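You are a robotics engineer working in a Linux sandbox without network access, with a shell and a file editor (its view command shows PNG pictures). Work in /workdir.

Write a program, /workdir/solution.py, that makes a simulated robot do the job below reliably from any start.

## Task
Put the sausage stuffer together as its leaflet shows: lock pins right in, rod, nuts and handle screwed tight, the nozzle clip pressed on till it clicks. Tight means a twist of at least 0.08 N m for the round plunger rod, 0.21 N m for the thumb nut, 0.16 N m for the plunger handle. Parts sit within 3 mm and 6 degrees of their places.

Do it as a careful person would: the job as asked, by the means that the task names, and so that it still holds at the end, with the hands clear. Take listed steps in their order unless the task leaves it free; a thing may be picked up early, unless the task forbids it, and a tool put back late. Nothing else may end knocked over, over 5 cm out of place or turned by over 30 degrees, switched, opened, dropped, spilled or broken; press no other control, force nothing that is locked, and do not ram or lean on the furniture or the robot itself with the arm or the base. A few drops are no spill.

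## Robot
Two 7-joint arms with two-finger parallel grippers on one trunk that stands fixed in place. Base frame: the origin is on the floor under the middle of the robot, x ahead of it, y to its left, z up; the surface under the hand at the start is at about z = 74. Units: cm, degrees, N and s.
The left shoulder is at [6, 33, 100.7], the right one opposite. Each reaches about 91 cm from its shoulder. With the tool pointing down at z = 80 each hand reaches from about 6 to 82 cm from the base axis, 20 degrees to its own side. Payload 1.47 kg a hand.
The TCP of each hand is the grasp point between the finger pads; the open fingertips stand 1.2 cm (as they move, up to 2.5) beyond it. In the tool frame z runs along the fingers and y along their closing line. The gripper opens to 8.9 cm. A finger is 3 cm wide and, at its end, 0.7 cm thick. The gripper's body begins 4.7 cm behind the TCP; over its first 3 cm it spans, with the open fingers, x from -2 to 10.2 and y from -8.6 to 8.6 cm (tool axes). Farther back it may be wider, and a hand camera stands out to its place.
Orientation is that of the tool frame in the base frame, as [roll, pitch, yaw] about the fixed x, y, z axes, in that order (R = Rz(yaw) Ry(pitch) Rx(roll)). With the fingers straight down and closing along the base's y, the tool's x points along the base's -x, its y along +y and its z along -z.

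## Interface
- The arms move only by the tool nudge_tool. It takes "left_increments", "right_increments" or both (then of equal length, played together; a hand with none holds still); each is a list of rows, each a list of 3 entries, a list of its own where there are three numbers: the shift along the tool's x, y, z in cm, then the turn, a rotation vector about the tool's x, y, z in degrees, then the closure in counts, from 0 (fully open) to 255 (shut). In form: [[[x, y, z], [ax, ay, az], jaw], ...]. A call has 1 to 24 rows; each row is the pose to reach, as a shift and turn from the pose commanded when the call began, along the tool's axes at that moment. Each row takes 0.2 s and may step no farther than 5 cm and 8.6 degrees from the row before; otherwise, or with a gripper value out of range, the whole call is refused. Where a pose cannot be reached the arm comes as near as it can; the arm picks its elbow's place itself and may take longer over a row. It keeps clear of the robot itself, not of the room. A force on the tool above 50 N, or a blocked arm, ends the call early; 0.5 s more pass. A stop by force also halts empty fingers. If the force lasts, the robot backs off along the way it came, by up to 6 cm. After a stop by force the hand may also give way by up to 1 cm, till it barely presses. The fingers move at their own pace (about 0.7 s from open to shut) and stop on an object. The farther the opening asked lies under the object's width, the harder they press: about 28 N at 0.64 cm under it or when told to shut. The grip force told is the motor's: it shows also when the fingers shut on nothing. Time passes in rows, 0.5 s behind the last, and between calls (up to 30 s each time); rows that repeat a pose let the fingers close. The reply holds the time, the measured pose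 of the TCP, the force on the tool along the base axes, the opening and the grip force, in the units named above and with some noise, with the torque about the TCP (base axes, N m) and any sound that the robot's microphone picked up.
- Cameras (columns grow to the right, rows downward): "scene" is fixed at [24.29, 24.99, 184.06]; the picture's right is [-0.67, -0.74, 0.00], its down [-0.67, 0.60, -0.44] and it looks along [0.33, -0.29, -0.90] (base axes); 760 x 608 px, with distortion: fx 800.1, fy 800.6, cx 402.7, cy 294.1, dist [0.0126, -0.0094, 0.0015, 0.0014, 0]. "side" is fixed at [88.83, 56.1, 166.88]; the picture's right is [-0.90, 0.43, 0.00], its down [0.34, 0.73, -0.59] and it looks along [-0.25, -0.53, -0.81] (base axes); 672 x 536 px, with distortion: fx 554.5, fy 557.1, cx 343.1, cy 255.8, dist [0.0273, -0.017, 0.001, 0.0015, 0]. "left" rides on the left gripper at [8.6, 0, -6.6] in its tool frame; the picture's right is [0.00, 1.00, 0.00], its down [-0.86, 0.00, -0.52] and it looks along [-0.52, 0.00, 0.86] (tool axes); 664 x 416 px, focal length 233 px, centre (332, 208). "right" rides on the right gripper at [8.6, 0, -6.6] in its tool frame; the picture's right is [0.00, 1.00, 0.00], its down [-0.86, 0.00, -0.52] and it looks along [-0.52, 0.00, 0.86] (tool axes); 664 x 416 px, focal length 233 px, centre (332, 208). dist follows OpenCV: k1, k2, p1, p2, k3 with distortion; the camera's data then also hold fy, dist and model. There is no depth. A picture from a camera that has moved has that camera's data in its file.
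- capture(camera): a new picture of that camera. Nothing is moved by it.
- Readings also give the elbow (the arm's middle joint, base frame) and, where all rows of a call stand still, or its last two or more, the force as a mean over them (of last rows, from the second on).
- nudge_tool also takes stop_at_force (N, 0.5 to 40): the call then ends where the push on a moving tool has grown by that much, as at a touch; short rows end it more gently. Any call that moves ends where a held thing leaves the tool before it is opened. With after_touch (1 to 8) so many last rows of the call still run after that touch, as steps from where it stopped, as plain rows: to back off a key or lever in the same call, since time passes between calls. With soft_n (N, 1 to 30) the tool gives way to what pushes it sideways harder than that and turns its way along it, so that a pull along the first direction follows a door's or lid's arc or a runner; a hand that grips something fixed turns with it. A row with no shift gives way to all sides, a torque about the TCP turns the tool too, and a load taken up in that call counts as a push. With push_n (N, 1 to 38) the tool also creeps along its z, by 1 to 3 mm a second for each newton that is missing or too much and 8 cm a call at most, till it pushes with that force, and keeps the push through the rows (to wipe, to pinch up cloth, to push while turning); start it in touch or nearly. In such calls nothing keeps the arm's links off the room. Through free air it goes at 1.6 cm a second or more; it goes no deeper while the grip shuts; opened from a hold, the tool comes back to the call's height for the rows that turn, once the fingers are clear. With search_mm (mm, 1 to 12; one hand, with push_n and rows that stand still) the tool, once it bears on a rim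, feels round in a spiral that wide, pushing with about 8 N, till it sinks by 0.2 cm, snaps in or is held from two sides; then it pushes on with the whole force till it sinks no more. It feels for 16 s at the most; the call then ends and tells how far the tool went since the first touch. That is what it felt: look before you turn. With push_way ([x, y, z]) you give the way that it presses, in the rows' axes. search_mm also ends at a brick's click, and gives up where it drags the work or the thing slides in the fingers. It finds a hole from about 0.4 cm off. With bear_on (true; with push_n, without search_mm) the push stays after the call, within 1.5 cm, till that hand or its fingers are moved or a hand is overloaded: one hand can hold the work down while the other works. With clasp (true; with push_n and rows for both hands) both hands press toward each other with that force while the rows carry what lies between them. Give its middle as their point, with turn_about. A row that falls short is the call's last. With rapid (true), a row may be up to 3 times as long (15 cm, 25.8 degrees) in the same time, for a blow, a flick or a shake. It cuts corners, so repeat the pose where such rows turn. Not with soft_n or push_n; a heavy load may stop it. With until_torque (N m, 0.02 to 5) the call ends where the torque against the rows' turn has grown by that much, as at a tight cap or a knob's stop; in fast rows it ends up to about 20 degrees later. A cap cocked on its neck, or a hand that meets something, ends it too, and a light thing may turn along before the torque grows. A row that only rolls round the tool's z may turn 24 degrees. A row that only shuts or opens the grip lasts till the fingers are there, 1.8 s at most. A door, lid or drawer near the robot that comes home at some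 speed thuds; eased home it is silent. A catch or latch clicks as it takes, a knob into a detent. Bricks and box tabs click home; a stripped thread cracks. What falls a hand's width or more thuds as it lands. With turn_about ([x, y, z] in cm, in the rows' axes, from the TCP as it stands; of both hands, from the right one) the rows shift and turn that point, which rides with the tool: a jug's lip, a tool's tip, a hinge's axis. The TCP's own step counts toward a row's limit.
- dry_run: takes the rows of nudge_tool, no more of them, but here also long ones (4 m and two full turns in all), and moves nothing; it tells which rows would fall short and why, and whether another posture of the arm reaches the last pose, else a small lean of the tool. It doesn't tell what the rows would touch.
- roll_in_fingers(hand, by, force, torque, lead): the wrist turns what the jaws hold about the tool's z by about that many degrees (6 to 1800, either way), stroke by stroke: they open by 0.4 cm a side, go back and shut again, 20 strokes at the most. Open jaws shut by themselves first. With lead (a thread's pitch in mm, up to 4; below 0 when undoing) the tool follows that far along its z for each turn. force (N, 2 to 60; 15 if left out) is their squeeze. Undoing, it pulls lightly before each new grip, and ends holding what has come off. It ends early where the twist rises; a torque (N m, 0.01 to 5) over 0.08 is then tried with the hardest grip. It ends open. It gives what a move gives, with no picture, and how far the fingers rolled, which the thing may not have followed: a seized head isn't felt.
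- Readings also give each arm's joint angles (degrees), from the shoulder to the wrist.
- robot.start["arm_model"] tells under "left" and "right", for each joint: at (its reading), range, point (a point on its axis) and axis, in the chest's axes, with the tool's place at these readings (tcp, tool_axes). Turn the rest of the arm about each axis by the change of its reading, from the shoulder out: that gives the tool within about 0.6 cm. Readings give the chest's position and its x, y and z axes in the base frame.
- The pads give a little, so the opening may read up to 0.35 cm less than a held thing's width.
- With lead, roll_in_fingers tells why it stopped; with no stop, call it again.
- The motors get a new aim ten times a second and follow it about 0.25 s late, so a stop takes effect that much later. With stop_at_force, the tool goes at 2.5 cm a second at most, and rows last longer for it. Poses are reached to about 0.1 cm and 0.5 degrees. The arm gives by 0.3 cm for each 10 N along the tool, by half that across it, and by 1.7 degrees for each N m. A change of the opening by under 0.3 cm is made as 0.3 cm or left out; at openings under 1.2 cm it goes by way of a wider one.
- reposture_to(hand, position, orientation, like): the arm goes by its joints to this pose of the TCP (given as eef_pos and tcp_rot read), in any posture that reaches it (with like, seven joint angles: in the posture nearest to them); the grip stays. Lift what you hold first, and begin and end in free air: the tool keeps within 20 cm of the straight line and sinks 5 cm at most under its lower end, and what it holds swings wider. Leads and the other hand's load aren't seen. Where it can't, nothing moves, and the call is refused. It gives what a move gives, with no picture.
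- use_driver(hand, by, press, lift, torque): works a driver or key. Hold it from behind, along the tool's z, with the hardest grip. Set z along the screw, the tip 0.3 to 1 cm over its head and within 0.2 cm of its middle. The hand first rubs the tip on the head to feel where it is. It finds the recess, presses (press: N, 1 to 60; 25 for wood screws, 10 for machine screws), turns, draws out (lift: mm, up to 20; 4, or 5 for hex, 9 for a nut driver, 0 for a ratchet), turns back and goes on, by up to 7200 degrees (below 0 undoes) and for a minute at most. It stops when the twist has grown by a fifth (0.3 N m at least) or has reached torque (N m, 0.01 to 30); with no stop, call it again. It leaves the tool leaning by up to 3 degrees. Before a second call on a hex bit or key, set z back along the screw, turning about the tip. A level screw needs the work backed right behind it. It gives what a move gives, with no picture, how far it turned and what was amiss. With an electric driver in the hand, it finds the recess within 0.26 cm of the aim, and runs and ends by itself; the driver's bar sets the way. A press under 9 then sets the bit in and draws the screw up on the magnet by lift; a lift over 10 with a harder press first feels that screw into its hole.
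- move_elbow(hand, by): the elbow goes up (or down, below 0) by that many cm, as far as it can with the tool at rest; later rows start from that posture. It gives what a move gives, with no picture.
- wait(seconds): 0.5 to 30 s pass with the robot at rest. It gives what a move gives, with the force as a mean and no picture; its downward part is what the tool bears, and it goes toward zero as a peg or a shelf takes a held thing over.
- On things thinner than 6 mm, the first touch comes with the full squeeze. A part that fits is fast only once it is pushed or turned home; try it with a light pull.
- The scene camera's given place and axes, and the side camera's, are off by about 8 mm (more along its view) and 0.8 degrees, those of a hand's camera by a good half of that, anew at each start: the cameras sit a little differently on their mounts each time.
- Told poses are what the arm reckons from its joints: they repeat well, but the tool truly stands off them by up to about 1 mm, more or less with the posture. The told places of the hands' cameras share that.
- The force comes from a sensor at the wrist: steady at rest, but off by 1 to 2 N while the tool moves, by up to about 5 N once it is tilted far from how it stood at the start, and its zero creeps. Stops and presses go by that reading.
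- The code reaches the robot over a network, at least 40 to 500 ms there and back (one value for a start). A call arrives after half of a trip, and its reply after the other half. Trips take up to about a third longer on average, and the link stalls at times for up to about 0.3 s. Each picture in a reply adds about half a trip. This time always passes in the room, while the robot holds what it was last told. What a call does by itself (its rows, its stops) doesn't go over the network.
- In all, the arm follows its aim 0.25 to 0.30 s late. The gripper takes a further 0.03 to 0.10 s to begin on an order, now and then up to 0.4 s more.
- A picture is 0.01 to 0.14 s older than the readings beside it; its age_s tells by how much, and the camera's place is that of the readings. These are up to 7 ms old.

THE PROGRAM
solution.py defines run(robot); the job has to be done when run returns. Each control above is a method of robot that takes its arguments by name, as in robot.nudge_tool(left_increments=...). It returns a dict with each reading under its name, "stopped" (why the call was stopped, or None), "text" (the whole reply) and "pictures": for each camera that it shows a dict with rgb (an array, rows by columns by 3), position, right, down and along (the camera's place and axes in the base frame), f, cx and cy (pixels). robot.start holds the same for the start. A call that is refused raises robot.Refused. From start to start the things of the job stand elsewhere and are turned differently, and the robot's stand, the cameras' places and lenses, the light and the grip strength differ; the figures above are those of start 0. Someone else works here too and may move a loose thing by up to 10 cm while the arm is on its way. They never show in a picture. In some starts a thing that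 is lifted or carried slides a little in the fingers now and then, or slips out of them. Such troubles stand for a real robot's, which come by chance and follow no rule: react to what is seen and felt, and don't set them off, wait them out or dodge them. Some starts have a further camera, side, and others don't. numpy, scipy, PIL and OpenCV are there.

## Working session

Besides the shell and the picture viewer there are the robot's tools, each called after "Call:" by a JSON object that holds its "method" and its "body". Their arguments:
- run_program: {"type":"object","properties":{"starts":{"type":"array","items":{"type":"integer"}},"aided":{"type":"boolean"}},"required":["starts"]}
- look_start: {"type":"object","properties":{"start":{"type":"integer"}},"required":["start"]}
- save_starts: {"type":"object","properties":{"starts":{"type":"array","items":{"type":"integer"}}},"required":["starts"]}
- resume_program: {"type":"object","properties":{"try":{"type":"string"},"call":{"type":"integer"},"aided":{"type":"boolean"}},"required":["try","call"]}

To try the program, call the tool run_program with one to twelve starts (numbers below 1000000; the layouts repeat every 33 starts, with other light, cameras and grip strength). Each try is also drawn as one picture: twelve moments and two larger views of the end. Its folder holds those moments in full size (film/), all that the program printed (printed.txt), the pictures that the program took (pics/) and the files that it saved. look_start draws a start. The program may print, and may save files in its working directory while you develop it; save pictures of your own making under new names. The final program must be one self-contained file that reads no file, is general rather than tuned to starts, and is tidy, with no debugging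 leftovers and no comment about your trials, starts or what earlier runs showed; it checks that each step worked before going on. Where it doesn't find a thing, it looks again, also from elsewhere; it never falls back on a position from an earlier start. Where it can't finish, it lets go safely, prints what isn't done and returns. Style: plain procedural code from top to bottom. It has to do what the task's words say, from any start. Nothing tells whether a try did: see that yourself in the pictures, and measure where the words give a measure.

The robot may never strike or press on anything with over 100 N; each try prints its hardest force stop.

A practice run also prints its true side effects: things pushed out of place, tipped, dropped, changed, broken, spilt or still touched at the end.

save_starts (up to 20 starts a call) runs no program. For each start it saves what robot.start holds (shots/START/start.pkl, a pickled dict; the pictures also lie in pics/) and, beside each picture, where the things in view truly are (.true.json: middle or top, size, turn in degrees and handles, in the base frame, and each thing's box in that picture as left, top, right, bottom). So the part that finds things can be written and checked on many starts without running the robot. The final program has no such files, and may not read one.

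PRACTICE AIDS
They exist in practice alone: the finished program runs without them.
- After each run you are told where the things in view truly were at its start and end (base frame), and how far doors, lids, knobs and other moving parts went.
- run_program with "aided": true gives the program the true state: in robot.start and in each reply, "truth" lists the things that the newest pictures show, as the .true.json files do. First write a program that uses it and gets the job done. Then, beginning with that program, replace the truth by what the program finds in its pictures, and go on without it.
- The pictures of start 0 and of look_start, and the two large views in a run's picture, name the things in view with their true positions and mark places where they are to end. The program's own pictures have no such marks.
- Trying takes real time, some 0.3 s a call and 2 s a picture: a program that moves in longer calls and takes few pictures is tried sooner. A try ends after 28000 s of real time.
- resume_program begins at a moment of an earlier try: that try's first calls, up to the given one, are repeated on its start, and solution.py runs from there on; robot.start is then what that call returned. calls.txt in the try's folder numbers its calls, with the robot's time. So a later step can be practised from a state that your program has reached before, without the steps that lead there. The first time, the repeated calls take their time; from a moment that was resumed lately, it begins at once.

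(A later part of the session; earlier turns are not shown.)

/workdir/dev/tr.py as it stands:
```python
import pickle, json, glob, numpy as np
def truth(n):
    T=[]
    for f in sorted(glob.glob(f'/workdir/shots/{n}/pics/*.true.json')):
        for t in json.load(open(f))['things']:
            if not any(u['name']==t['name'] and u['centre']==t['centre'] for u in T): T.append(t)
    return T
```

View /workdir/tmp/a.png

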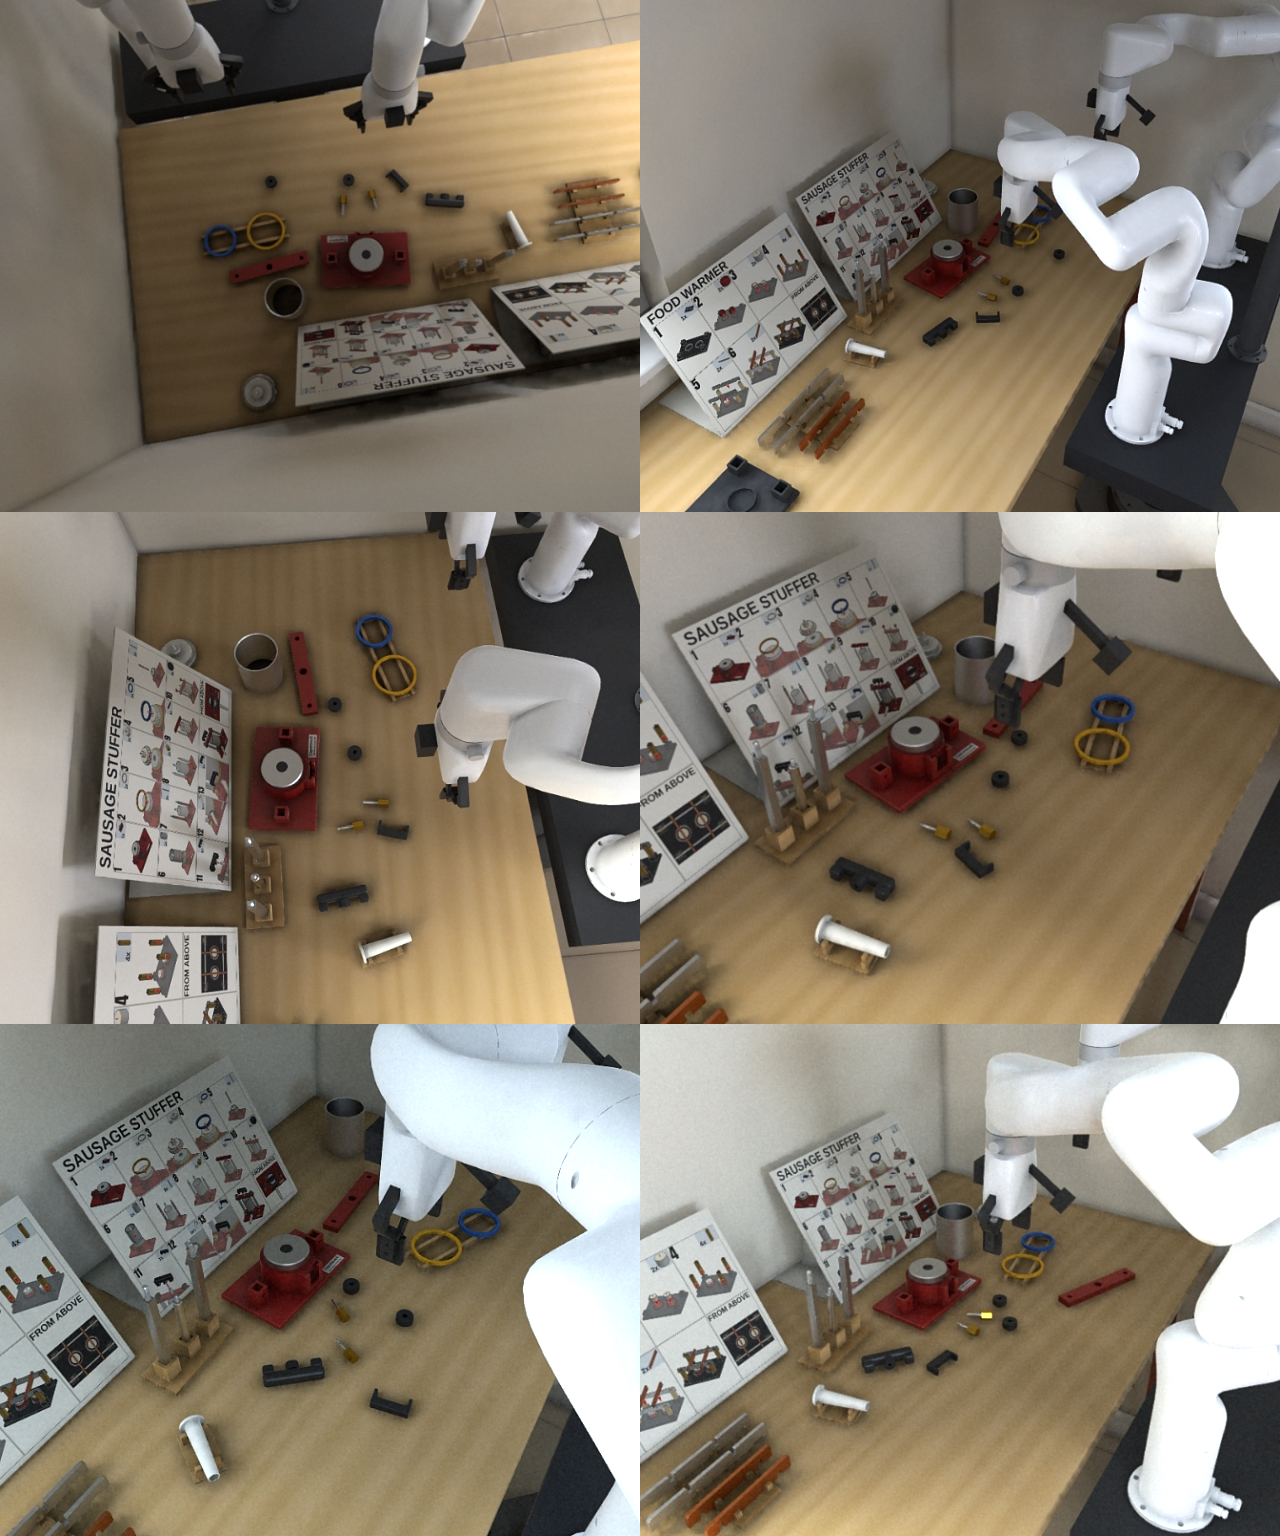

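```bash
cd /workdir; cat > dev/x0.py <<'E'
import numpy as np, time, pickle, cv2
from scipy.spatial.transform import Rotation as Rot
np.set_printoptions(precision=2,suppress=True,linewidth=170)
DOWN=np.diag([-1.,1,-1])
def rz(a): return Rot.from_euler('z',a,degrees=True).as_matrix()
def ry(a): return Rot.from_euler('y',a,degrees=True).as_matrix()
def rx(a): return Rot.from_euler('x',a,degrees=True).as_matrix()
G={'jaw':{'left':0,'right':0}}
SH={'left':np.array([6,33,100.7]),'right':np.array([6,-33,100.7])}
def pose(h):
    r=G['r']
    return np.array(r[h+'_eef_pos'],float), Rot.from_euler('xyz',r[h+'_tcp_rot'],degrees=True).as_matrix()
def spare(h,p,R):
    d=p-24.68*R[:,2]-SH[h]; a=d@R[:,2]; b=np.linalg.norm(d-a*R[:,2])
    return 64.89-np.hypot(a,b-7.6)
def go(h,p,R,jaw=None,step=4,quiet=False,**kw):
    robot=G['robot']
    if jaw is not None: G['jaw'][h]=jaw
    p=np.array(p,float)
    for _ in range(4):
        p0,R0=pose(h)
        rv=Rot.from_matrix(R0.T@R).as_rotvec(degrees=True)
        n=int(max(np.ceil(np.linalg.norm(p-p0)/step),np.ceil(np.linalg.norm(rv)/8),1))
        rows=[[list(R0.T@(p-p0)*k/n),list(rv*k/n),G['jaw'][h]] for k in range(1,min(n,24)+1)]
        r=G['r']=robot.nudge_tool(**{h+'_increments':rows},**kw)
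        if n<=24 or r['stopped']: break
    a,B=pose(h)
    extra=[k+':'+str(r[k]) for k in r if not k.startswith(('left_','right_','chest','left joints','right joints')) and k not in('t','text','truth','pictures','stopped')]
    if not quiet: print('go',h,p,'err',a-p,Rot.from_matrix(B@R.T).as_rotvec(degrees=True),'F',r[h+'_wrist_force'],'w',r[h+'_grip_width'],r['stopped'] or '','t',r['t'],extra or '')
    return r
def jaws(h,j):
    G['jaw'][h]=j
    r=G['r']=G['robot'].nudge_tool(**{h+'_increments':[[[0,0,0],[0,0,0],j]]})
    print('jaw',h,j,r[h+'_grip_width'],r[h+'_grip_force'],r[h+'_wrist_force'],r['t'])
    return r
def snap(cam,name):
    r=G['robot'].capture(camera=cam)
    pic=dict(r['pictures'][cam])
    cv2.imwrite(f'{name}.png',pic['rgb'][:,:,::-1])
    pickle.dump({'pic':pic,'cam':cam,'r':{k:v for k,v in G['r'].items() if k!='pictures'},'truth':r.get('truth')},open(f'{name}.pkl','wb'))
    return r
CAM=np.array([8.6,0,-6.6]); AL=np.array([-0.5165,0,0.8563])
def view(h,target,dist,yaw,tilt,name,roll=0):
    R=rz(yaw)@ry(-tilt)@rx(roll)@DOWN
    p=np.array(target)-R@(AL*dist+CAM)
    if spare(h,p,R)<0.5 or p[2]<78: print('skip',name,p,spare(h,p,R)); return
    go(h,p,R)
    return snap(h,name)
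def begin(robot):
    G['robot']=robot; G['r']=robot.start
def thing(name,k=0):
    return [t for t in G['robot'].start['truth'] if t['name']==name][k]
def up(h,z=102):
    p,R=pose(h); go(h,[p[0],p[1],z],R,quiet=True)
E
cat dev/x0.py > solution.py; cat >> solution.py <<'E'
def run(robot):
    begin(robot)
    c=lambda n,k=0: np.array(thing(n,k)['centre'])
    B=c('stuffer base')
    go('right',[40,-38,105],DOWN)
    L='left'
    for j in (0,85,170,210,255):
        jaws(L,j); snap(L,f'jaw{j}')
    jaws(L,0)
    view(L,B+[0,0,1],22,0,0,'base0')
    view(L,B+[0,0,1],22,-40,-15,'base1')
    view(L,B+[0,0,1],21,-75,-5,'base2')
    view(L,B+[-3,0,1],17,0,20,'base3')
    view(L,B+[-6,0,0],18,20,35,'base4')
    view(L,B+[-6,0,0],18,-25,35,'base5')
    view(L,B+[-5,0,0],14.5,0,-10,'base6')
    view(L,B+[-4,-8,0],14.5,-20,0,'base7')
    for nm,k,sh in (('lock pin',0,'pin'),('thumb nut',0,'nut'),('nozzle clip',0,'clip'),('plunger handle',0,'handle'),('white nozzle',0,'nozzle')):
        t=c(nm,k); d=12.5 if sh!='nozzle' else 15
        up(L,90)
        view(L,t,d,0,-20,sh+'0')
        view(L,t,d+1,0,20,sh+'1')
        view(L,t,d+1,-70,10,sh+'2')
        view(L,t,d+1,70,10,sh+'3')
        view(L,t,d+2,140,10,sh+'4')
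        view(L,t,d+2,60,0,sh+'5')
        view(L,t,d+2,0,0,sh+'6')
    t=c('round plunger rod')
    go(L,[50,t[1],95],ry(-40)@DOWN)
    view(L,[t[0],t[1],90],22,0,55,'rack0')
    view(L,[t[0],t[1],82],22,0,40,'rack1')
    view(L,[t[0],t[1],88],22,-40,45,'rack2')
    view(L,[t[0],t[1],88],24,0,10,'rack3')
    go(L,[45,40,105],DOWN)
    Rr='right'
    for nm,sh,d in (('yellow gasket','gasket',15),('blue seal','seal',15),('red crossbar','bar',17),('white piston','piston',16),('steel barrel','barrel',22)):
        t=c(nm); up(Rr,95)
        view(Rr,t,d,0,-15,sh+'0')
        view(Rr,t,d,0,0,sh+'1')
        view(Rr,t,d+1,40,20,sh+'2')
        view(Rr,t,d+2,-10,30,sh+'3')
    up(Rr,100)
    R=rz(20)@ry(-10)@DOWN
    go(Rr,B+[0,0,15],R); go(Rr,B+[0,0,3.9],R,step=1.5); snap(Rr,'grip0')
    jaws(Rr,255); snap(Rr,'grip1'); snap('side','grip2')
    p,R=pose(Rr)
    go(Rr,p+[0,0,2],R,step=0.5,stop_at_force=20)
    print(G['r']['text'])
    go(Rr,p+[-1,-7,2],R,step=0.5,stop_at_force=20)
    go(Rr,p+[-1,-7,0],R,step=0.5,stop_at_force=5)
    jaws(Rr,0); up(Rr,100)
    go(Rr,[95,-20,100],DOWN); print(G['r']['text'])
E
python3 - <<'E'
import sys; sys.path.insert(0,'/workdir/dev')
from tr import *
for t in truth(2): print(t['name'],t['centre'],t['yaw'])
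E
```

```text
stuffer base [70.1, 8.0, 77.7] -92.0
yellow gasket [52.6, -13.8, 75.5] -94.0
white piston [69.4, -31.0, 76.3] -83.0
blue seal [51.8, -25.2, 75.6] -94.0
steel barrel [69.4, -12.8, 79.0] 123.0
square post [73.5, 35.5, 84.3] -90.0
lock pin [55.1, 17.8, 74.8] -82.0
square post [73.5, 25.5, 84.3] -90.0
lock pin [57.8, 11.8, 74.8] -107.0
red crossbar [40.7, -15.3, 74.7] -107.0
white nozzle [50.0, 39.4, 76.8] -96.0
thumb nut [52.3, 4.6, 74.9] -163.0
thumb nut [46.2, 3.7, 74.9] -58.0
round plunger rod [73.5, 30.5, 81.1] -90.0
plunger handle [55.5, 28.9, 75.1] -2.0
nozzle clip [45.2, 29.6, 74.7] 112.0
```

Call:
{"method": "run_program", "body": {"starts": [2], "aided": true}}

```text
start 2: the program ran to its end; ended at 185 s after 161 calls; force stops 0; side effects: none; picture: runs/004_start2/film.png
truly, at the start (base frame, cm): stuffer base middle [70.1, 8.0, 77.7], turned -92.0 degrees; yellow gasket middle [52.6, -13.8, 75.5], turned -94.0 degrees; white piston middle [69.4, -31.0, 76.3], turned -83.0 degrees; blue seal middle [51.8, -25.2, 75.6], turned -94.0 degrees; steel barrel middle [69.4, -12.8, 79.0], turned 123.0 degrees; square post middle [73.5, 35.5, 84.3], turned -90.0 degrees; lock pin middle [55.1, 17.8, 74.8], turned -82.0 degrees; square post middle [73.5, 25.5, 84.3], turned -90.0 degrees; lock pin middle [57.8, 11.8, 74.8], turned -107.0 degrees; red crossbar middle [40.7, -15.3, 74.7], turned -107.0 degrees; white nozzle middle [50.0, 39.4, 76.8], turned -96.0 degrees; thumb nut middle [52.3, 4.6, 74.9], turned -163.0 degrees; thumb nut middle [46.2, 3.7, 74.9], turned -58.0 degrees; round plunger rod middle [73.5, 30.5, 81.1], turned -90.0 degrees; plunger handle middle [55.5, 28.9, 75.1], turned -2.0 degrees; nozzle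 clip middle [45.2, 29.6, 74.7], turned 112.0 degrees
truly, at the end (base frame, cm): stuffer base middle [68.2, 0.9, 77.7], turned -94.0 degrees; yellow gasket middle [52.6, -13.8, 75.5], turned -94.0 degrees; white piston middle [69.4, -31.0, 76.3], turned -83.0 degrees; blue seal middle [51.8, -25.2, 75.6], turned -94.0 degrees; steel barrel middle [69.2, -14.4, 79.0], turned 125.0 degrees; square post middle [73.5, 35.5, 84.3], turned -90.0 degrees; lock pin middle [55.1, 17.8, 74.8], turned -82.0 degrees; square post middle [73.5, 25.5, 84.3], turned -90.0 degrees; lock pin middle [57.8, 11.8, 74.8], turned -107.0 degrees; red crossbar middle [40.7, -15.3, 74.7], turned -107.0 degrees; white nozzle middle [50.0, 39.4, 76.8], turned -96.0 degrees; thumb nut middle [52.3, 4.6, 74.9], turned -163.0 degrees; thumb nut middle [46.2, 3.7, 74.9], turned -58.0 degrees; round plunger rod middle [73.5, 30.5, 81.1], turned -90.0 degrees; plunger handle middle [55.5, 28.9, 75.1], turned -2.0 degrees; nozzle clip middle [45.2, 29.6, 74.7], turned 112.0 degrees
les: [24.4, 74.4, 34.5, 30.0, -37.1, 72.1, -158.1]
right_elbow: [31.51, -18.21, 104.41]
right joints allow a turn about the tool's z of: [340.0, -20.0]
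chest position: [0.06, 0.02, 100.7]
chest axes: [[1.0, 0.0, -0.0005], [0.0, 1.0, -0.0001], [0.0005, 0.0001, 1.0]]
hardest press of base, trunk or arm so far: 43 N
stops so far: 8
go right [69.12  1.01 83.85] err [-0.86 -0.06 -1.82] [-0.55  2.36  0.15] F [2.1, 1.9, -17.2] w 7.96 stopped in row 15 (right hand): the arm was blocked; the commanded pose is now the measured one t 178.8 ['hardest press of base, trunk or arm so far:43 N', 'stops so far:9', 'stopped in row 15 (right hand):the arm was blocked; the commanded pose is now the measured one']
go right [69.12  1.01 81.85] err [-0.91 -0.11  0.19] [-0.5   1.95  0.13] F [2.8, 1.6, -18.3] w 7.96 stopped in row 2 (right hand): the force on the tool changed by as much as was asked; the commanded pose now lies on the row's line, as far along as the tool got t 179.8 ['hardest press of base, trunk or arm so far:43 N', 'stops so far:9', "stopped in row 2 (right hand):the force on the tool changed by as much as was asked; the commanded pose now lies on the row's line, as far along as the tool got"]
jaw right 0 8.88 0.0 [0.2, 0.2, -0.2] 181.3
go right [ 95. -20. 100.] err [-24.66  18.86  -0.08] [ 1.68 -8.07 17.9 ] F [0.0, 0.4, 0.0] w 8.88  t 184.6 ['right hand out of reach, approached as far as the arm can:row 1 (row 1: the arm is stretched; short by 0.6 cm and 0.0 degrees)', 'hardest press of base, trunk or arm so far:43 N', 'stops so far:9']
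t: 184.6
left_eef_pos: [44.99, 39.66, 105.15]
left_tcp_rot: [179.9, -0.2, -179.9]
left_wrist_force: [0.3, 0.3, 0.2]
left_torque: [-0.04, 0.04, 0.0]
left_grip_width: 8.88
left_grip_force: 0.1
left_joint angles: [-86.6, 70.0, 125.1, 113.8, -55.4, 111.1, -139.8]
left_elbow: [11.78, 59.19, 113.59]
right_eef_pos: [70.34, -1.14, 99.92]
right_tcp_rot: [179.6, 8.2, -162.1]
right_wrist_force: [0.0, 0.4, 0.0]
right_torque: [-0.05, 0.02, -0.02]
right_grip_width: 8.88
right_grip_force: 0.0
right_joint angles: [18.6, 62.2, 42.8, 22.5, -39.6, 92.5, -164.3]
right_elbow: [31.12, -20.8, 111.01]
right hand out of reach, approached as far as the arm can: row 1 (row 1: the arm is stretched; short by 0.6 cm and 0.0 degrees)
right joints allow a turn about the tool's z of: [340.0, -10.0]
chest position: [0.01, 0.01, 100.7]
chest axes: [[1.0, 0.0, 0.0], [0.0, 1.0, 0.0], [0.0, 0.0, 1.0]]
hardest press of base, trunk or arm so far: 43 N
stops so far: 9
```

```bash
cd /workdir; cut -c1-230 runs/004_start2/printed.txt | head -92; ls runs/004_start2/*.png | xargs -n1 basename | tr '\n' ' '; cat > dev/m.py <<'E'
import cv2,numpy as np,sys
def montage(files,out,cols=2,scale=1.0,rot=True,gain=1.3,crop=None):
    ims=[]
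    for f in files:
        im=cv2.imread(f)
        if im is None: continue
        if crop: im=im[crop[1]:crop[3],crop[0]:crop[2]]
        if rot: im=im[::-1,::-1]
        im=cv2.convertScaleAbs(cv2.resize(im,None,fx=scale,fy=scale,interpolation=cv2.INTER_CUBIC if scale>1 else cv2.INTER_AREA),alpha=gain)
        cv2.putText(im,f.split('/')[-1][:-4],(4,16),0,0.55,(0,255,0),1)
        ims.append(im)
    H=max(i.shape[0] for i in ims);W=max(i.shape[1] for i in ims)
    ims=[cv2.copyMakeBorder(i,0,H-i.shape[0],0,W-i.shape[1],0) for i in ims]
    while len(ims)%cols: ims.append(ims[0]*0)
    cv2.imwrite(out,np.vstack([np.hstack(ims[i:i+cols]) for i in range(0,len(ims),cols)]))
if __name__=='__main__':
    d,names,cols,scale=sys.argv[1:5]
    crop=[int(x) for x in sys.argv[5].split(',')] if len(sys.argv)>5 else None
    montage([f'{d}/{n}.png' for n in names.split()],'/workdir/tmp/a.png',int(cols),float(scale),crop=crop)
E
python3 dev/m.py runs/004_start2 "base0 base3 base4 base5 base6 base7" 2 2 120,60,540,340
```

```text
go right [ 40. -38. 105.] err [ 1.73 14.49 -2.31] [0. 0. 0.] F [0.2, 0.1, -0.1] w 8.88 stopped in row 3 (right hand): the arm was blocked (forearm on something outside); the commanded pose is now the measured one t 1.1 ['the right
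jaw left 0 8.88 0.0 [0.1, 0.3, -0.1] 1.9
jaw left 85 5.88 0.1 [0.1, 0.5, 0.0] 3.2
jaw left 170 3.0 0.0 [0.0, 0.4, -0.1] 4.6
jaw left 210 1.6 0.0 [0.0, 0.5, 0.0] 5.7
jaw left 255 0.0 22.8 [0.2, 0.7, -0.1] 6.8
jaw left 0 8.88 0.1 [0.2, 0.5, -0.2] 8.3
go left [67.34  8.   90.94] err [ 0.01 -0.05 -0.07] [ 0.1  0.2 -0. ] F [0.8, 0.4, 0.5] w 8.88  t 10.9 ['the right forearm leant on something, up to 6 N:', 'stops so far:1']
skip base1 [70.48  7.68 91.24] -5.018764316931012
go left [69.78  9.2  90.23] err [-1.13 -0.5   0.34] [-1.47 -2.04 35.83] F [0.2, 0.3, -0.1] w 8.88  t 13.2 ['left hand out of reach, approached as far as the arm can:row 6 (row 6: joint 7 at its end (1 is at the shoulder); short by
go left [64.21  8.   86.12] err [-0.08  0.09 -0.03] [-0.09 -0.2   0.07] F [0.7, 0.1, -0.5] w 8.88  t 15.1 ['the right forearm leant on something, up to 7 N:', 'stops so far:1']
go left [58.81  6.08 84.52] err [-0.02 -0.1   0.09] [-0.19  0.04 -0.41] F [-0.4, -0.3, 0.1] w 8.88  t 16.8 ['stops so far:1']
go left [59.   10.38 84.52] err [ 0.02 -0.03  0.02] [ 0.18 -0.19  0.27] F [0.1, 0.4, -0.2] w 8.88  t 18.9 ['the right forearm leant on something, up to 7 N:', 'stops so far:1']
go left [67.2   8.   83.24] err [-0.11 -0.03 -0.17] [-0.1   0.2  -0.08] F [-0.1, 0.2, -0.2] w 8.88  t 21.1 ['stops so far:1']
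go left [67.14 -0.38 83.52] err [0.08 0.02 0.05] [-0.07 -0.19  0.1 ] F [0.5, 0.3, -0.4] w 8.88  t 22.8 ['stops so far:1']
skip pin0 [58.52 17.8  77.92] 9.156389191140079
go left [54.93 17.8  80.02] err [ 0.05 -0.06  0.1 ] [-0.09 -0.1  -0.03] F [-0.5, 0.4, 0.2] w 8.88  t 25.9 ['the right forearm leant on something, up to 10 N:', 'stops so far:1']
go left [55.35 17.1  79.97] err [-0.01  0.14  0.02] [-1.1  -1.63 12.29] F [0.4, 0.6, -0.9] w 8.88  t 28.3 ['left hand out of reach, approached as far as the arm can:row 8 (row 8: joint 7 at its end (1 is at the shoulder); short by
go left [55.35 18.5  79.97] err [0.04 0.04 0.04] [0.16 0.15 0.33] F [-0.2, -0.2, 0.3] w 8.88  t 32.2 ['stops so far:1']
go left [55.04 17.85 80.72] err [-0.08  0.03 -0.06] [ 0.28  0.03 -0.04] F [0.2, 0.4, -0.2] w 8.88  t 34.7 ['stops so far:1']
go left [55.66 18.76 80.62] err [ 0.05 -0.01  0.02] [-0.22  0.01 -0.3 ] F [0.2, -0.2, -0.6] w 8.88  t 37.8 ['the right forearm leant on something, up to 5 N:', 'stops so far:1']
go left [56.21 17.8  80.62] err [-0.01 -0.05  0.03] [-0.3 -0.1 -0. ] F [0.5, -0.1, -0.4] w 8.88  t 40.1 ['stops so far:1']
go left [55.72  4.6  78.02] err [-0.01  0.06 -0.02] [ 0.19  0.2  -0.07] F [0.1, 0.1, -0.5] w 8.88  t 43.8 ['the right forearm leant on something, up to 4 N:', 'stops so far:1']
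go left [52.13  4.6  80.12] err [0.01 0.06 0.06] [ 0.09 -0.1   0.03] F [0.4, 0.0, 0.3] w 8.88  t 45.7 ['stops so far:1']
go left [52.55  3.9  80.07] err [-0.05 -0.12 -0.1 ] [-0.19 -0.07  0.1 ] F [0.2, -0.2, -0.1] w 8.88  t 49.0 ['stops so far:1']
go left [52.55  5.3  80.07] err [-0.05 -0.05 -0.09] [ 0.22  0.02 -0.18] F [0.1, 0.0, -0.2] w 8.88  t 53.3 ['stops so far:1']
go left [52.24  4.65 80.82] err [0.05 0.11 0.06] [ 0.12  0.29 -0.18] F [0.4, 0.2, -0.5] w 8.88  t 55.9 ['stops so far:1']
go left [52.86  5.56 80.72] err [-0.03 -0.07 -0.04] [-0.24 -0.21  0.  ] F [0.4, -0.2, -0.4] w 8.88  t 58.8 ['stops so far:1']
go left [53.41  4.6  80.72] err [-0.04  0.05  0.05] [-0.1 -0.   0.2] F [0.3, 0.1, -0.3] w 8.88  t 61.1 ['stops so far:1']
skip clip0 [48.62 29.6  77.82] 20.765643912863062
go left [45.03 29.6  79.92] err [0.18 0.08 0.  ] [ 0.09 -0.1  -0.27] F [-0.4, -0.3, 0.0] w 8.88  t 64.6 ['the right forearm leant on something, up to 7 N:', 'stops so far:1']
go left [45.45 28.9  79.87] err [-0.02  0.26  0.06] [-1.71 -2.46 20.05] F [0.4, -0.1, -0.6] w 8.88  t 66.7 ['left hand out of reach, approached as far as the arm can:row 7 (row 7: joint 7 at its end (1 is at the shoulder); short b
go left [45.45 30.3  79.87] err [ 0.01  0.02 -0.01] [ 0.15 -0.16  0.48] F [0.0, -0.6, 0.0] w 8.88  t 70.5 ['stops so far:1']
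go left [45.14 29.65 80.62] err [-0.05  0.03 -0.01] [-0.1   0.34 -0.45] F [0.4, 0.2, -0.6] w 8.88  t 73.1 ['stops so far:1']
go left [45.76 30.56 80.52] err [ 0.08 -0.   -0.03] [-0.14 -0.04 -0.1 ] F [0.3, 0.1, -0.7] w 8.88  t 76.0 ['stops so far:1']
go left [46.31 29.6  80.52] err [-0.06 -0.04 -0.02] [ 0.2 -0.2  0.3] F [0.4, 0.1, -0.4] w 8.88  t 78.3 ['stops so far:1']
go left [58.92 28.9  78.22] err [ 0.01  0.02 -0.09] [0.19 0.2  0.03] F [0.6, -0.4, -0.4] w 8.88  t 81.4 ['stops so far:1']
go left [55.33 28.9  80.32] err [-0.01 -0.03  0.  ] [ 0.09 -0.1   0.13] F [0.0, -0.2, -0.5] w 8.88  t 83.3 ['the right forearm leant on something, up to 5 N:', 'stops so far:1']
go left [55.75 28.2  80.27] err [-0.16  0.27  0.02] [-2.3  -2.8  23.44] F [0.1, -0.2, -0.4] w 8.88  t 85.5 ['left hand out of reach, approached as far as the arm can:row 7 (row 7: joint 7 at its end (1 is at the shoulder); short b
go left [55.75 29.6  80.27] err [0.01 0.02 0.01] [-0.01 -0.31  0.15] F [0.2, -0.1, 0.0] w 8.88  t 89.2 ['stops so far:1']
go left [55.44 28.95 81.02] err [ 0.02 -0.02  0.03] [0.06 0.08 0.1 ] F [0.3, 0.3, -0.4] w 8.88  t 91.7 ['stops so far:1']
go left [56.06 29.86 80.92] err [ 0.01 -0.02  0.  ] [-0.17  0.1  -0.1 ] F [-0.2, 0.1, 0.1] w 8.88  t 94.6 ['stops so far:1']
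go left [56.61 28.9  80.92] err [-0.02 -0.01 -0.05] [-0.  -0.1 -0.3] F [0.0, -0.2, -0.1] w 8.88  t 97.0 ['stops so far:1']
go left [52.94 39.4  82.38] err [ 0.03 -0.03  0.05] [0.09 0.2  0.07] F [1.0, 0.2, -0.2] w 8.88  t 99.7 ['stops so far:1']
go left [47.89 39.4  83.59] err [-0.08 -0.05 -0.06] [ 0.09 -0.2   0.13] F [-0.2, -0.1, 0.2] w 8.88  t 101.6 ['stops so far:1']
go left [49.69 40.25 83.85] err [-0.99 -0.39 -0.19] [-3.37 -4.61 35.72] F [0.2, -0.1, -0.2] w 8.88  t 103.3 ['left hand out of reach, approached as far as the arm can:row 5 (row 5: joint 7 at its end (1 is at the shoulder); short 
go left [49.69 38.55 83.85] err [ 0.07 -0.08  0.05] [0.1  0.28 0.15] F [0.2, -0.3, 0.0] w 8.88  t 106.8 ['the right forearm leant on something, up to 4 N:', 'stops so far:1']
go left [51.19 38.4  84.6 ] err [-0.    0.07  0.01] [-0.13 -0.15  0.1 ] F [-0.2, 0.0, 0.0] w 8.88  t 109.3 ['stops so far:1']
go left [49.91 39.24 84.76] err [-0.02 -0.02  0.  ] [ 0.21 -0.24 -0.2 ] F [-0.3, -0.1, -0.2] w 8.88  t 112.3 ['the right forearm leant on something, up to 4 N:', 'stops so far:1']
go left [49.82 39.4  84.76] err [0.02 0.01 0.01] [-0.1  0.1 -0.2] F [0.1, -0.1, -0.3] w 8.88  t 114.6 ['stops so far:1']
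go left [50.  30.5 95. ] err [0.14 0.01 0.02] [-0.08  0.2   0.54] F [0.0, 0.2, -0.1] w 8.88  t 116.5 ['stops so far:1']
go left [61.89 30.5  94.76] err [-0.08 -0.05 -0.03] [ 0.46 -0.   -0.34] F [-0.3, -0.4, 0.2] w 8.88  t 117.7 ['stops so far:1']
go left [63.52 30.5  89.6 ] err [ 0.01 -0.06 -0.05] [-0.23 -0.2  -0.09] F [-0.1, 0.0, -0.3] w 8.88  t 118.8 ['stops so far:1']
go left [65.37 37.32 94.7 ] err [-0.42 -1.21 -0.89] [0.41 0.82 8.56] F [0.0, 0.1, -0.4] w 8.88  t 120.7 ['left hand out of reach, approached as far as the arm can:row 6 (row 6: joint 7 at its end (1 is at the shoulder); short by 1
go left [ 67.34  30.5  101.08] err [-0.07 -0.01  0.11] [-0.2  -0.1   0.07] F [-0.4, 0.6, 0.0] w 8.88  t 122.7 ['the right forearm leant on something, up to 4 N:', 'stops so far:1']
go left [ 45.  40. 105.] err [ 0.04 -0.01 -0.04] [0.1 0.  0.1] F [0.2, -0.5, -0.1] w 8.88  t 124.8 ['stops so far:1']
go right [ 55.04 -13.8   81.31] err [0.06 0.07 0.09] [-0.1  -0.3   0.23] F [-0.2, 0.4, 0.4] w 8.88  t 127.6 ['stops so far:1']
go right [ 53.45 -13.8   81.74] err [-0.08 -0.05 -0.06] [ 0.2  0.1 -0.3] F [-0.1, 0.4, -0.4] w 8.88  t 128.7 ['stops so far:1']
go right [ 50.98 -15.16  82.29] err [0.12 0.15 0.09] [-1.25  0.79 -2.27] F [0.0, 0.4, -0.1] w 8.88 stopped in row 6 (right hand): the arm was blocked (forearm on something outside); the commanded pose is now the measured one t 130
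go right [ 48.53 -13.08  82.3 ] err [ 0.03 -0.06 -0.02] [ 0.22 -0.24  0.05] F [0.1, 0.4, -0.3] w 8.88  t 133.1 ['the right forearm leant on something, up to 7 N:', 'stops so far:2']
go right [ 54.24 -25.2   81.41] err [0.13 0.02 0.09] [ 0.1  -0.1   0.07] F [0.5, 1.2, 0.7] w 8.88  t 136.4 ['stops so far:2']
go right [ 52.65 -25.2   81.84] err [-0.11  0.04 -0.06] [-0.   0.1 -0. ] F [0.2, 0.1, -0.1] w 8.88  t 137.5 ['stops so far:2']
go right [ 50.18 -26.56  82.39] err [ 1.14  1.21 -0.39] [ -4.71  10.96 -22.75] F [0.0, 0.4, -0.2] w 8.88 stopped in row 5 (right hand): the arm was blocked (forearm on something outside); the commanded pose is now the measured one
go right [ 47.73 -24.48  82.4 ] err [-0.03 -0.1   0.06] [-0.03 -0.2  -0.  ] F [-0.4, 0.3, 0.2] w 8.88  t 140.8 ['the right forearm leant on something, up to 17 N:', 'hardest press of base, trunk or arm so far:43 N', 'stops so far:
go right [ 42.59 -15.3   82.43] err [0.07 0.09 0.01] [ 0.  -0.  -0.1] F [-0.4, 0.5, -0.2] w 8.88  t 144.1 ['hardest press of base, trunk or arm so far:43 N', 'stops so far:3']
go right [ 40.52 -15.3   82.66] err [-0.07 -0.06  0.  ] [ 0.  -0.  -0.2] F [-0.2, -0.3, 0.2] w 8.88  t 145.3 ['hardest press of base, trunk or arm so far:43 N', 'stops so far:3']
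go right [ 37.89 -17.66  82.74] err [ 0.65  0.44 -0.12] [-2.05  3.58 -6.94] F [0.0, 0.2, 0.4] w 8.88 stopped in row 6 (right hand): the arm was blocked (forearm on something outside); the commanded pose is now the measured one t 1
go right [ 34.9  -14.28  82.47] err [ 0.13 -0.03  0.15] [ 0.35 -0.47 -0.55] F [0.2, 0.6, -0.1] w 8.88  t 149.2 ['the right forearm leant on something, up to 11 N:', 'hardest press of base, trunk or arm so far:43 N', 'stops so far:
skip piston0 [ 71.56 -31.    83.07] -0.2617692234568665
go right [ 69.74 -31.    83.4 ] err [-0.05  0.01 -0.02] [-0.2 -0.1 -0.2] F [-0.3, 0.1, -0.4] w 8.88  t 154.2 ['hardest press of base, trunk or arm so far:43 N', 'stops so far:5']
go right [ 67.19 -32.86  83.72] err [ 1.96  1.79 -0.52] [ -6.47  16.32 -33.14] F [0.1, -0.1, -0.1] w 8.88 stopped in row 3 (right hand): the arm was blocked (forearm on something outside); the commanded pose is now the measured on
go right [ 64.47 -30.13  83.58] err [ 4.33 -0.89 -0.62] [ 1.23 26.26 15.71] F [-0.1, 0.3, 0.0] w 8.88 stopped in row 2 (right hand): the arm was blocked; the commanded pose is now the measured one t 156.4 ['the right forearm leant
skip barrel0 [ 69.9  -12.8   91.54] -2.9325589487454664
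go right [ 66.64 -12.8   91.24] err [ 0.03 -0.09 -0.01] [-0.1 -0.2  0.2] F [-0.2, 0.1, -0.3] w 8.88  t 160.5 ['hardest press of base, trunk or arm so far:43 N', 'stops so far:7']
go right [ 63.61 -17.66  90.18] err [ 0.55  2.92 -0.02] [ -2.59   5.87 -11.24] F [0.2, 0.1, -0.4] w 8.88 stopped in row 6 (right hand): the arm was blocked (forearm on something outside); the commanded pose is now the measured one
go right [ 59.29 -11.02  89.18] err [-0.    0.07  0.01] [ 0.03 -0.31 -0.05] F [0.0, 0.4, -0.2] w 8.88  t 165.8 ['hardest press of base, trunk or arm so far:43 N', 'stops so far:8']
go right [70.1  8.  92.7] err [-0.7  -1.08  0.56] [ 0.08 -1.14 -1.65] F [0.5, 0.2, 0.4] w 8.88  t 169.0 ['right hand out of reach, approached as far as the arm can:row 6 (row 6: the arm is stretched; short by 1.3 cm and 2.0 degree
go right [70.1  8.  81.6] err [ 0.02  0.   -0.03] [-0.09 -0.03  0.08] F [-0.1, 0.3, -0.1] w 8.88  t 171.2 ['hardest press of base, trunk or arm so far:43 N', 'stops so far:8']
jaw right 255 7.96 28.0 [-2.2, -0.8, 3.6] 173.1
go right [70.12  8.01 83.85] err [-0.23 -0.14 -1.98] [-0.44  0.91 -0.02] F [3.5, 0.2, -15.6] w 7.96  t 174.7 ['hardest press of base, trunk or arm so far:43 N', 'stops so far:8']
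t: 174.7
left_eef_pos: [45.04, 39.66, 105.13]
left_tcp_rot: [179.9, -0.2, -179.9]
left_wrist_force: [0.0, 0.1, -0.1]
left_torque: [-0.01, 0.0, -0.01]
left_grip_width: 8.88
left_grip_force: 0.2
left_joint angles: [-86.6, 70.0, 125.1, 113.8, -55.4, 111.1, -139.8]
left_elbow: [11.8, 59.2, 113.53]
right_eef_pos: [69.89, 7.87, 81.87]
right_tcp_rot: [-179.9, 9.1, -159.9]
right_wrist_force: [3.5, 0.2, -15.6]
bar0.png bar1.png bar2.png bar3.png barrel1.png barrel2.png barrel3.png base0.png base2.png base3.png base4.png base5.png base6.png base7.png clip1.png clip2.png clip3.png clip4.png clip5.png clip6.png film.png gasket0.png gasket1.png gasket2.png gasket3.png grip0.png grip1.png grip2.png handle0.png handle1.png handle2.png handle3.png handle4.png handle5.png handle6.png jaw0.png jaw170.png jaw210.png jaw255.png jaw85.png nozzle0.png nozzle1.png nozzle2.png nozzle3.png nozzle4.png nozzle5.png nozzle6.png nut0.png nut1.png nut2.png nut3.png nut4.png nut5.png nut6.png pin1.png pin2.png pin3.png pin4.png pin5.png pin6.png piston1.png piston2.png piston3.png rack0.png rack1.png rack2.png rack3.png seal0.png seal1.png seal2.png seal3.png 
```

View /workdir/tmp/a.png

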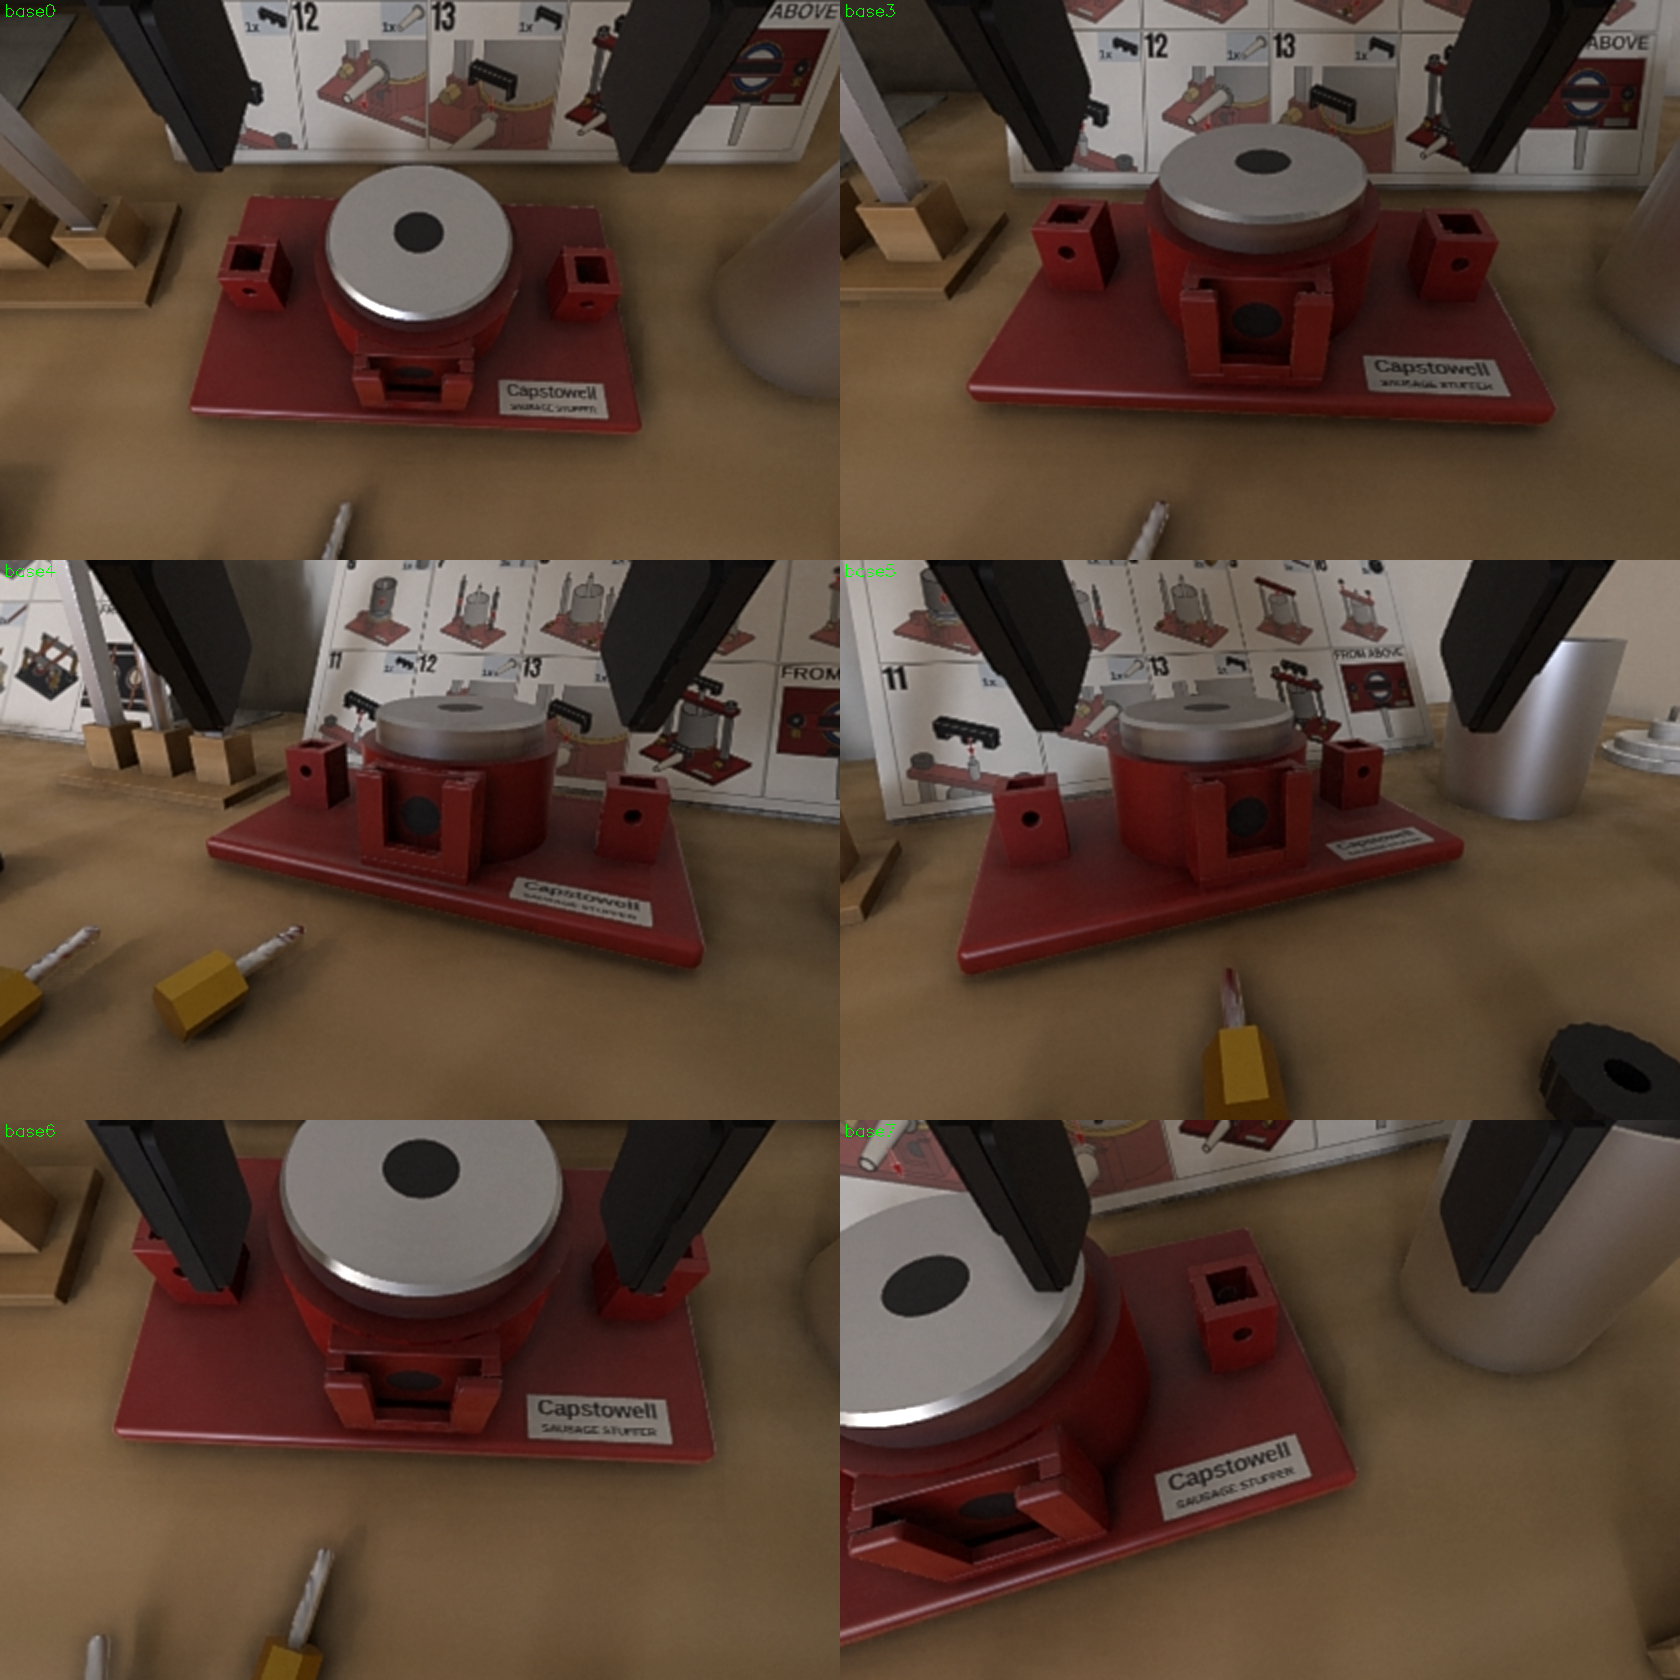

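```bash
cd /workdir; python3 dev/m.py runs/004_start2 "pin1 pin3 pin6 nut0 nut1 nut3 clip1 clip3 clip4 clip5 clip6 clip2" 3 3 242,138,422,278; cp tmp/a.png tmp/b.png;  python3 dev/m.py runs/004_start2 "handle0 handle2 handle3 handle4 nozzle0 nozzle1 nozzle3 nozzle4 piston1" 3 2.2 202,108,462,308
```

```text
(no output)
```

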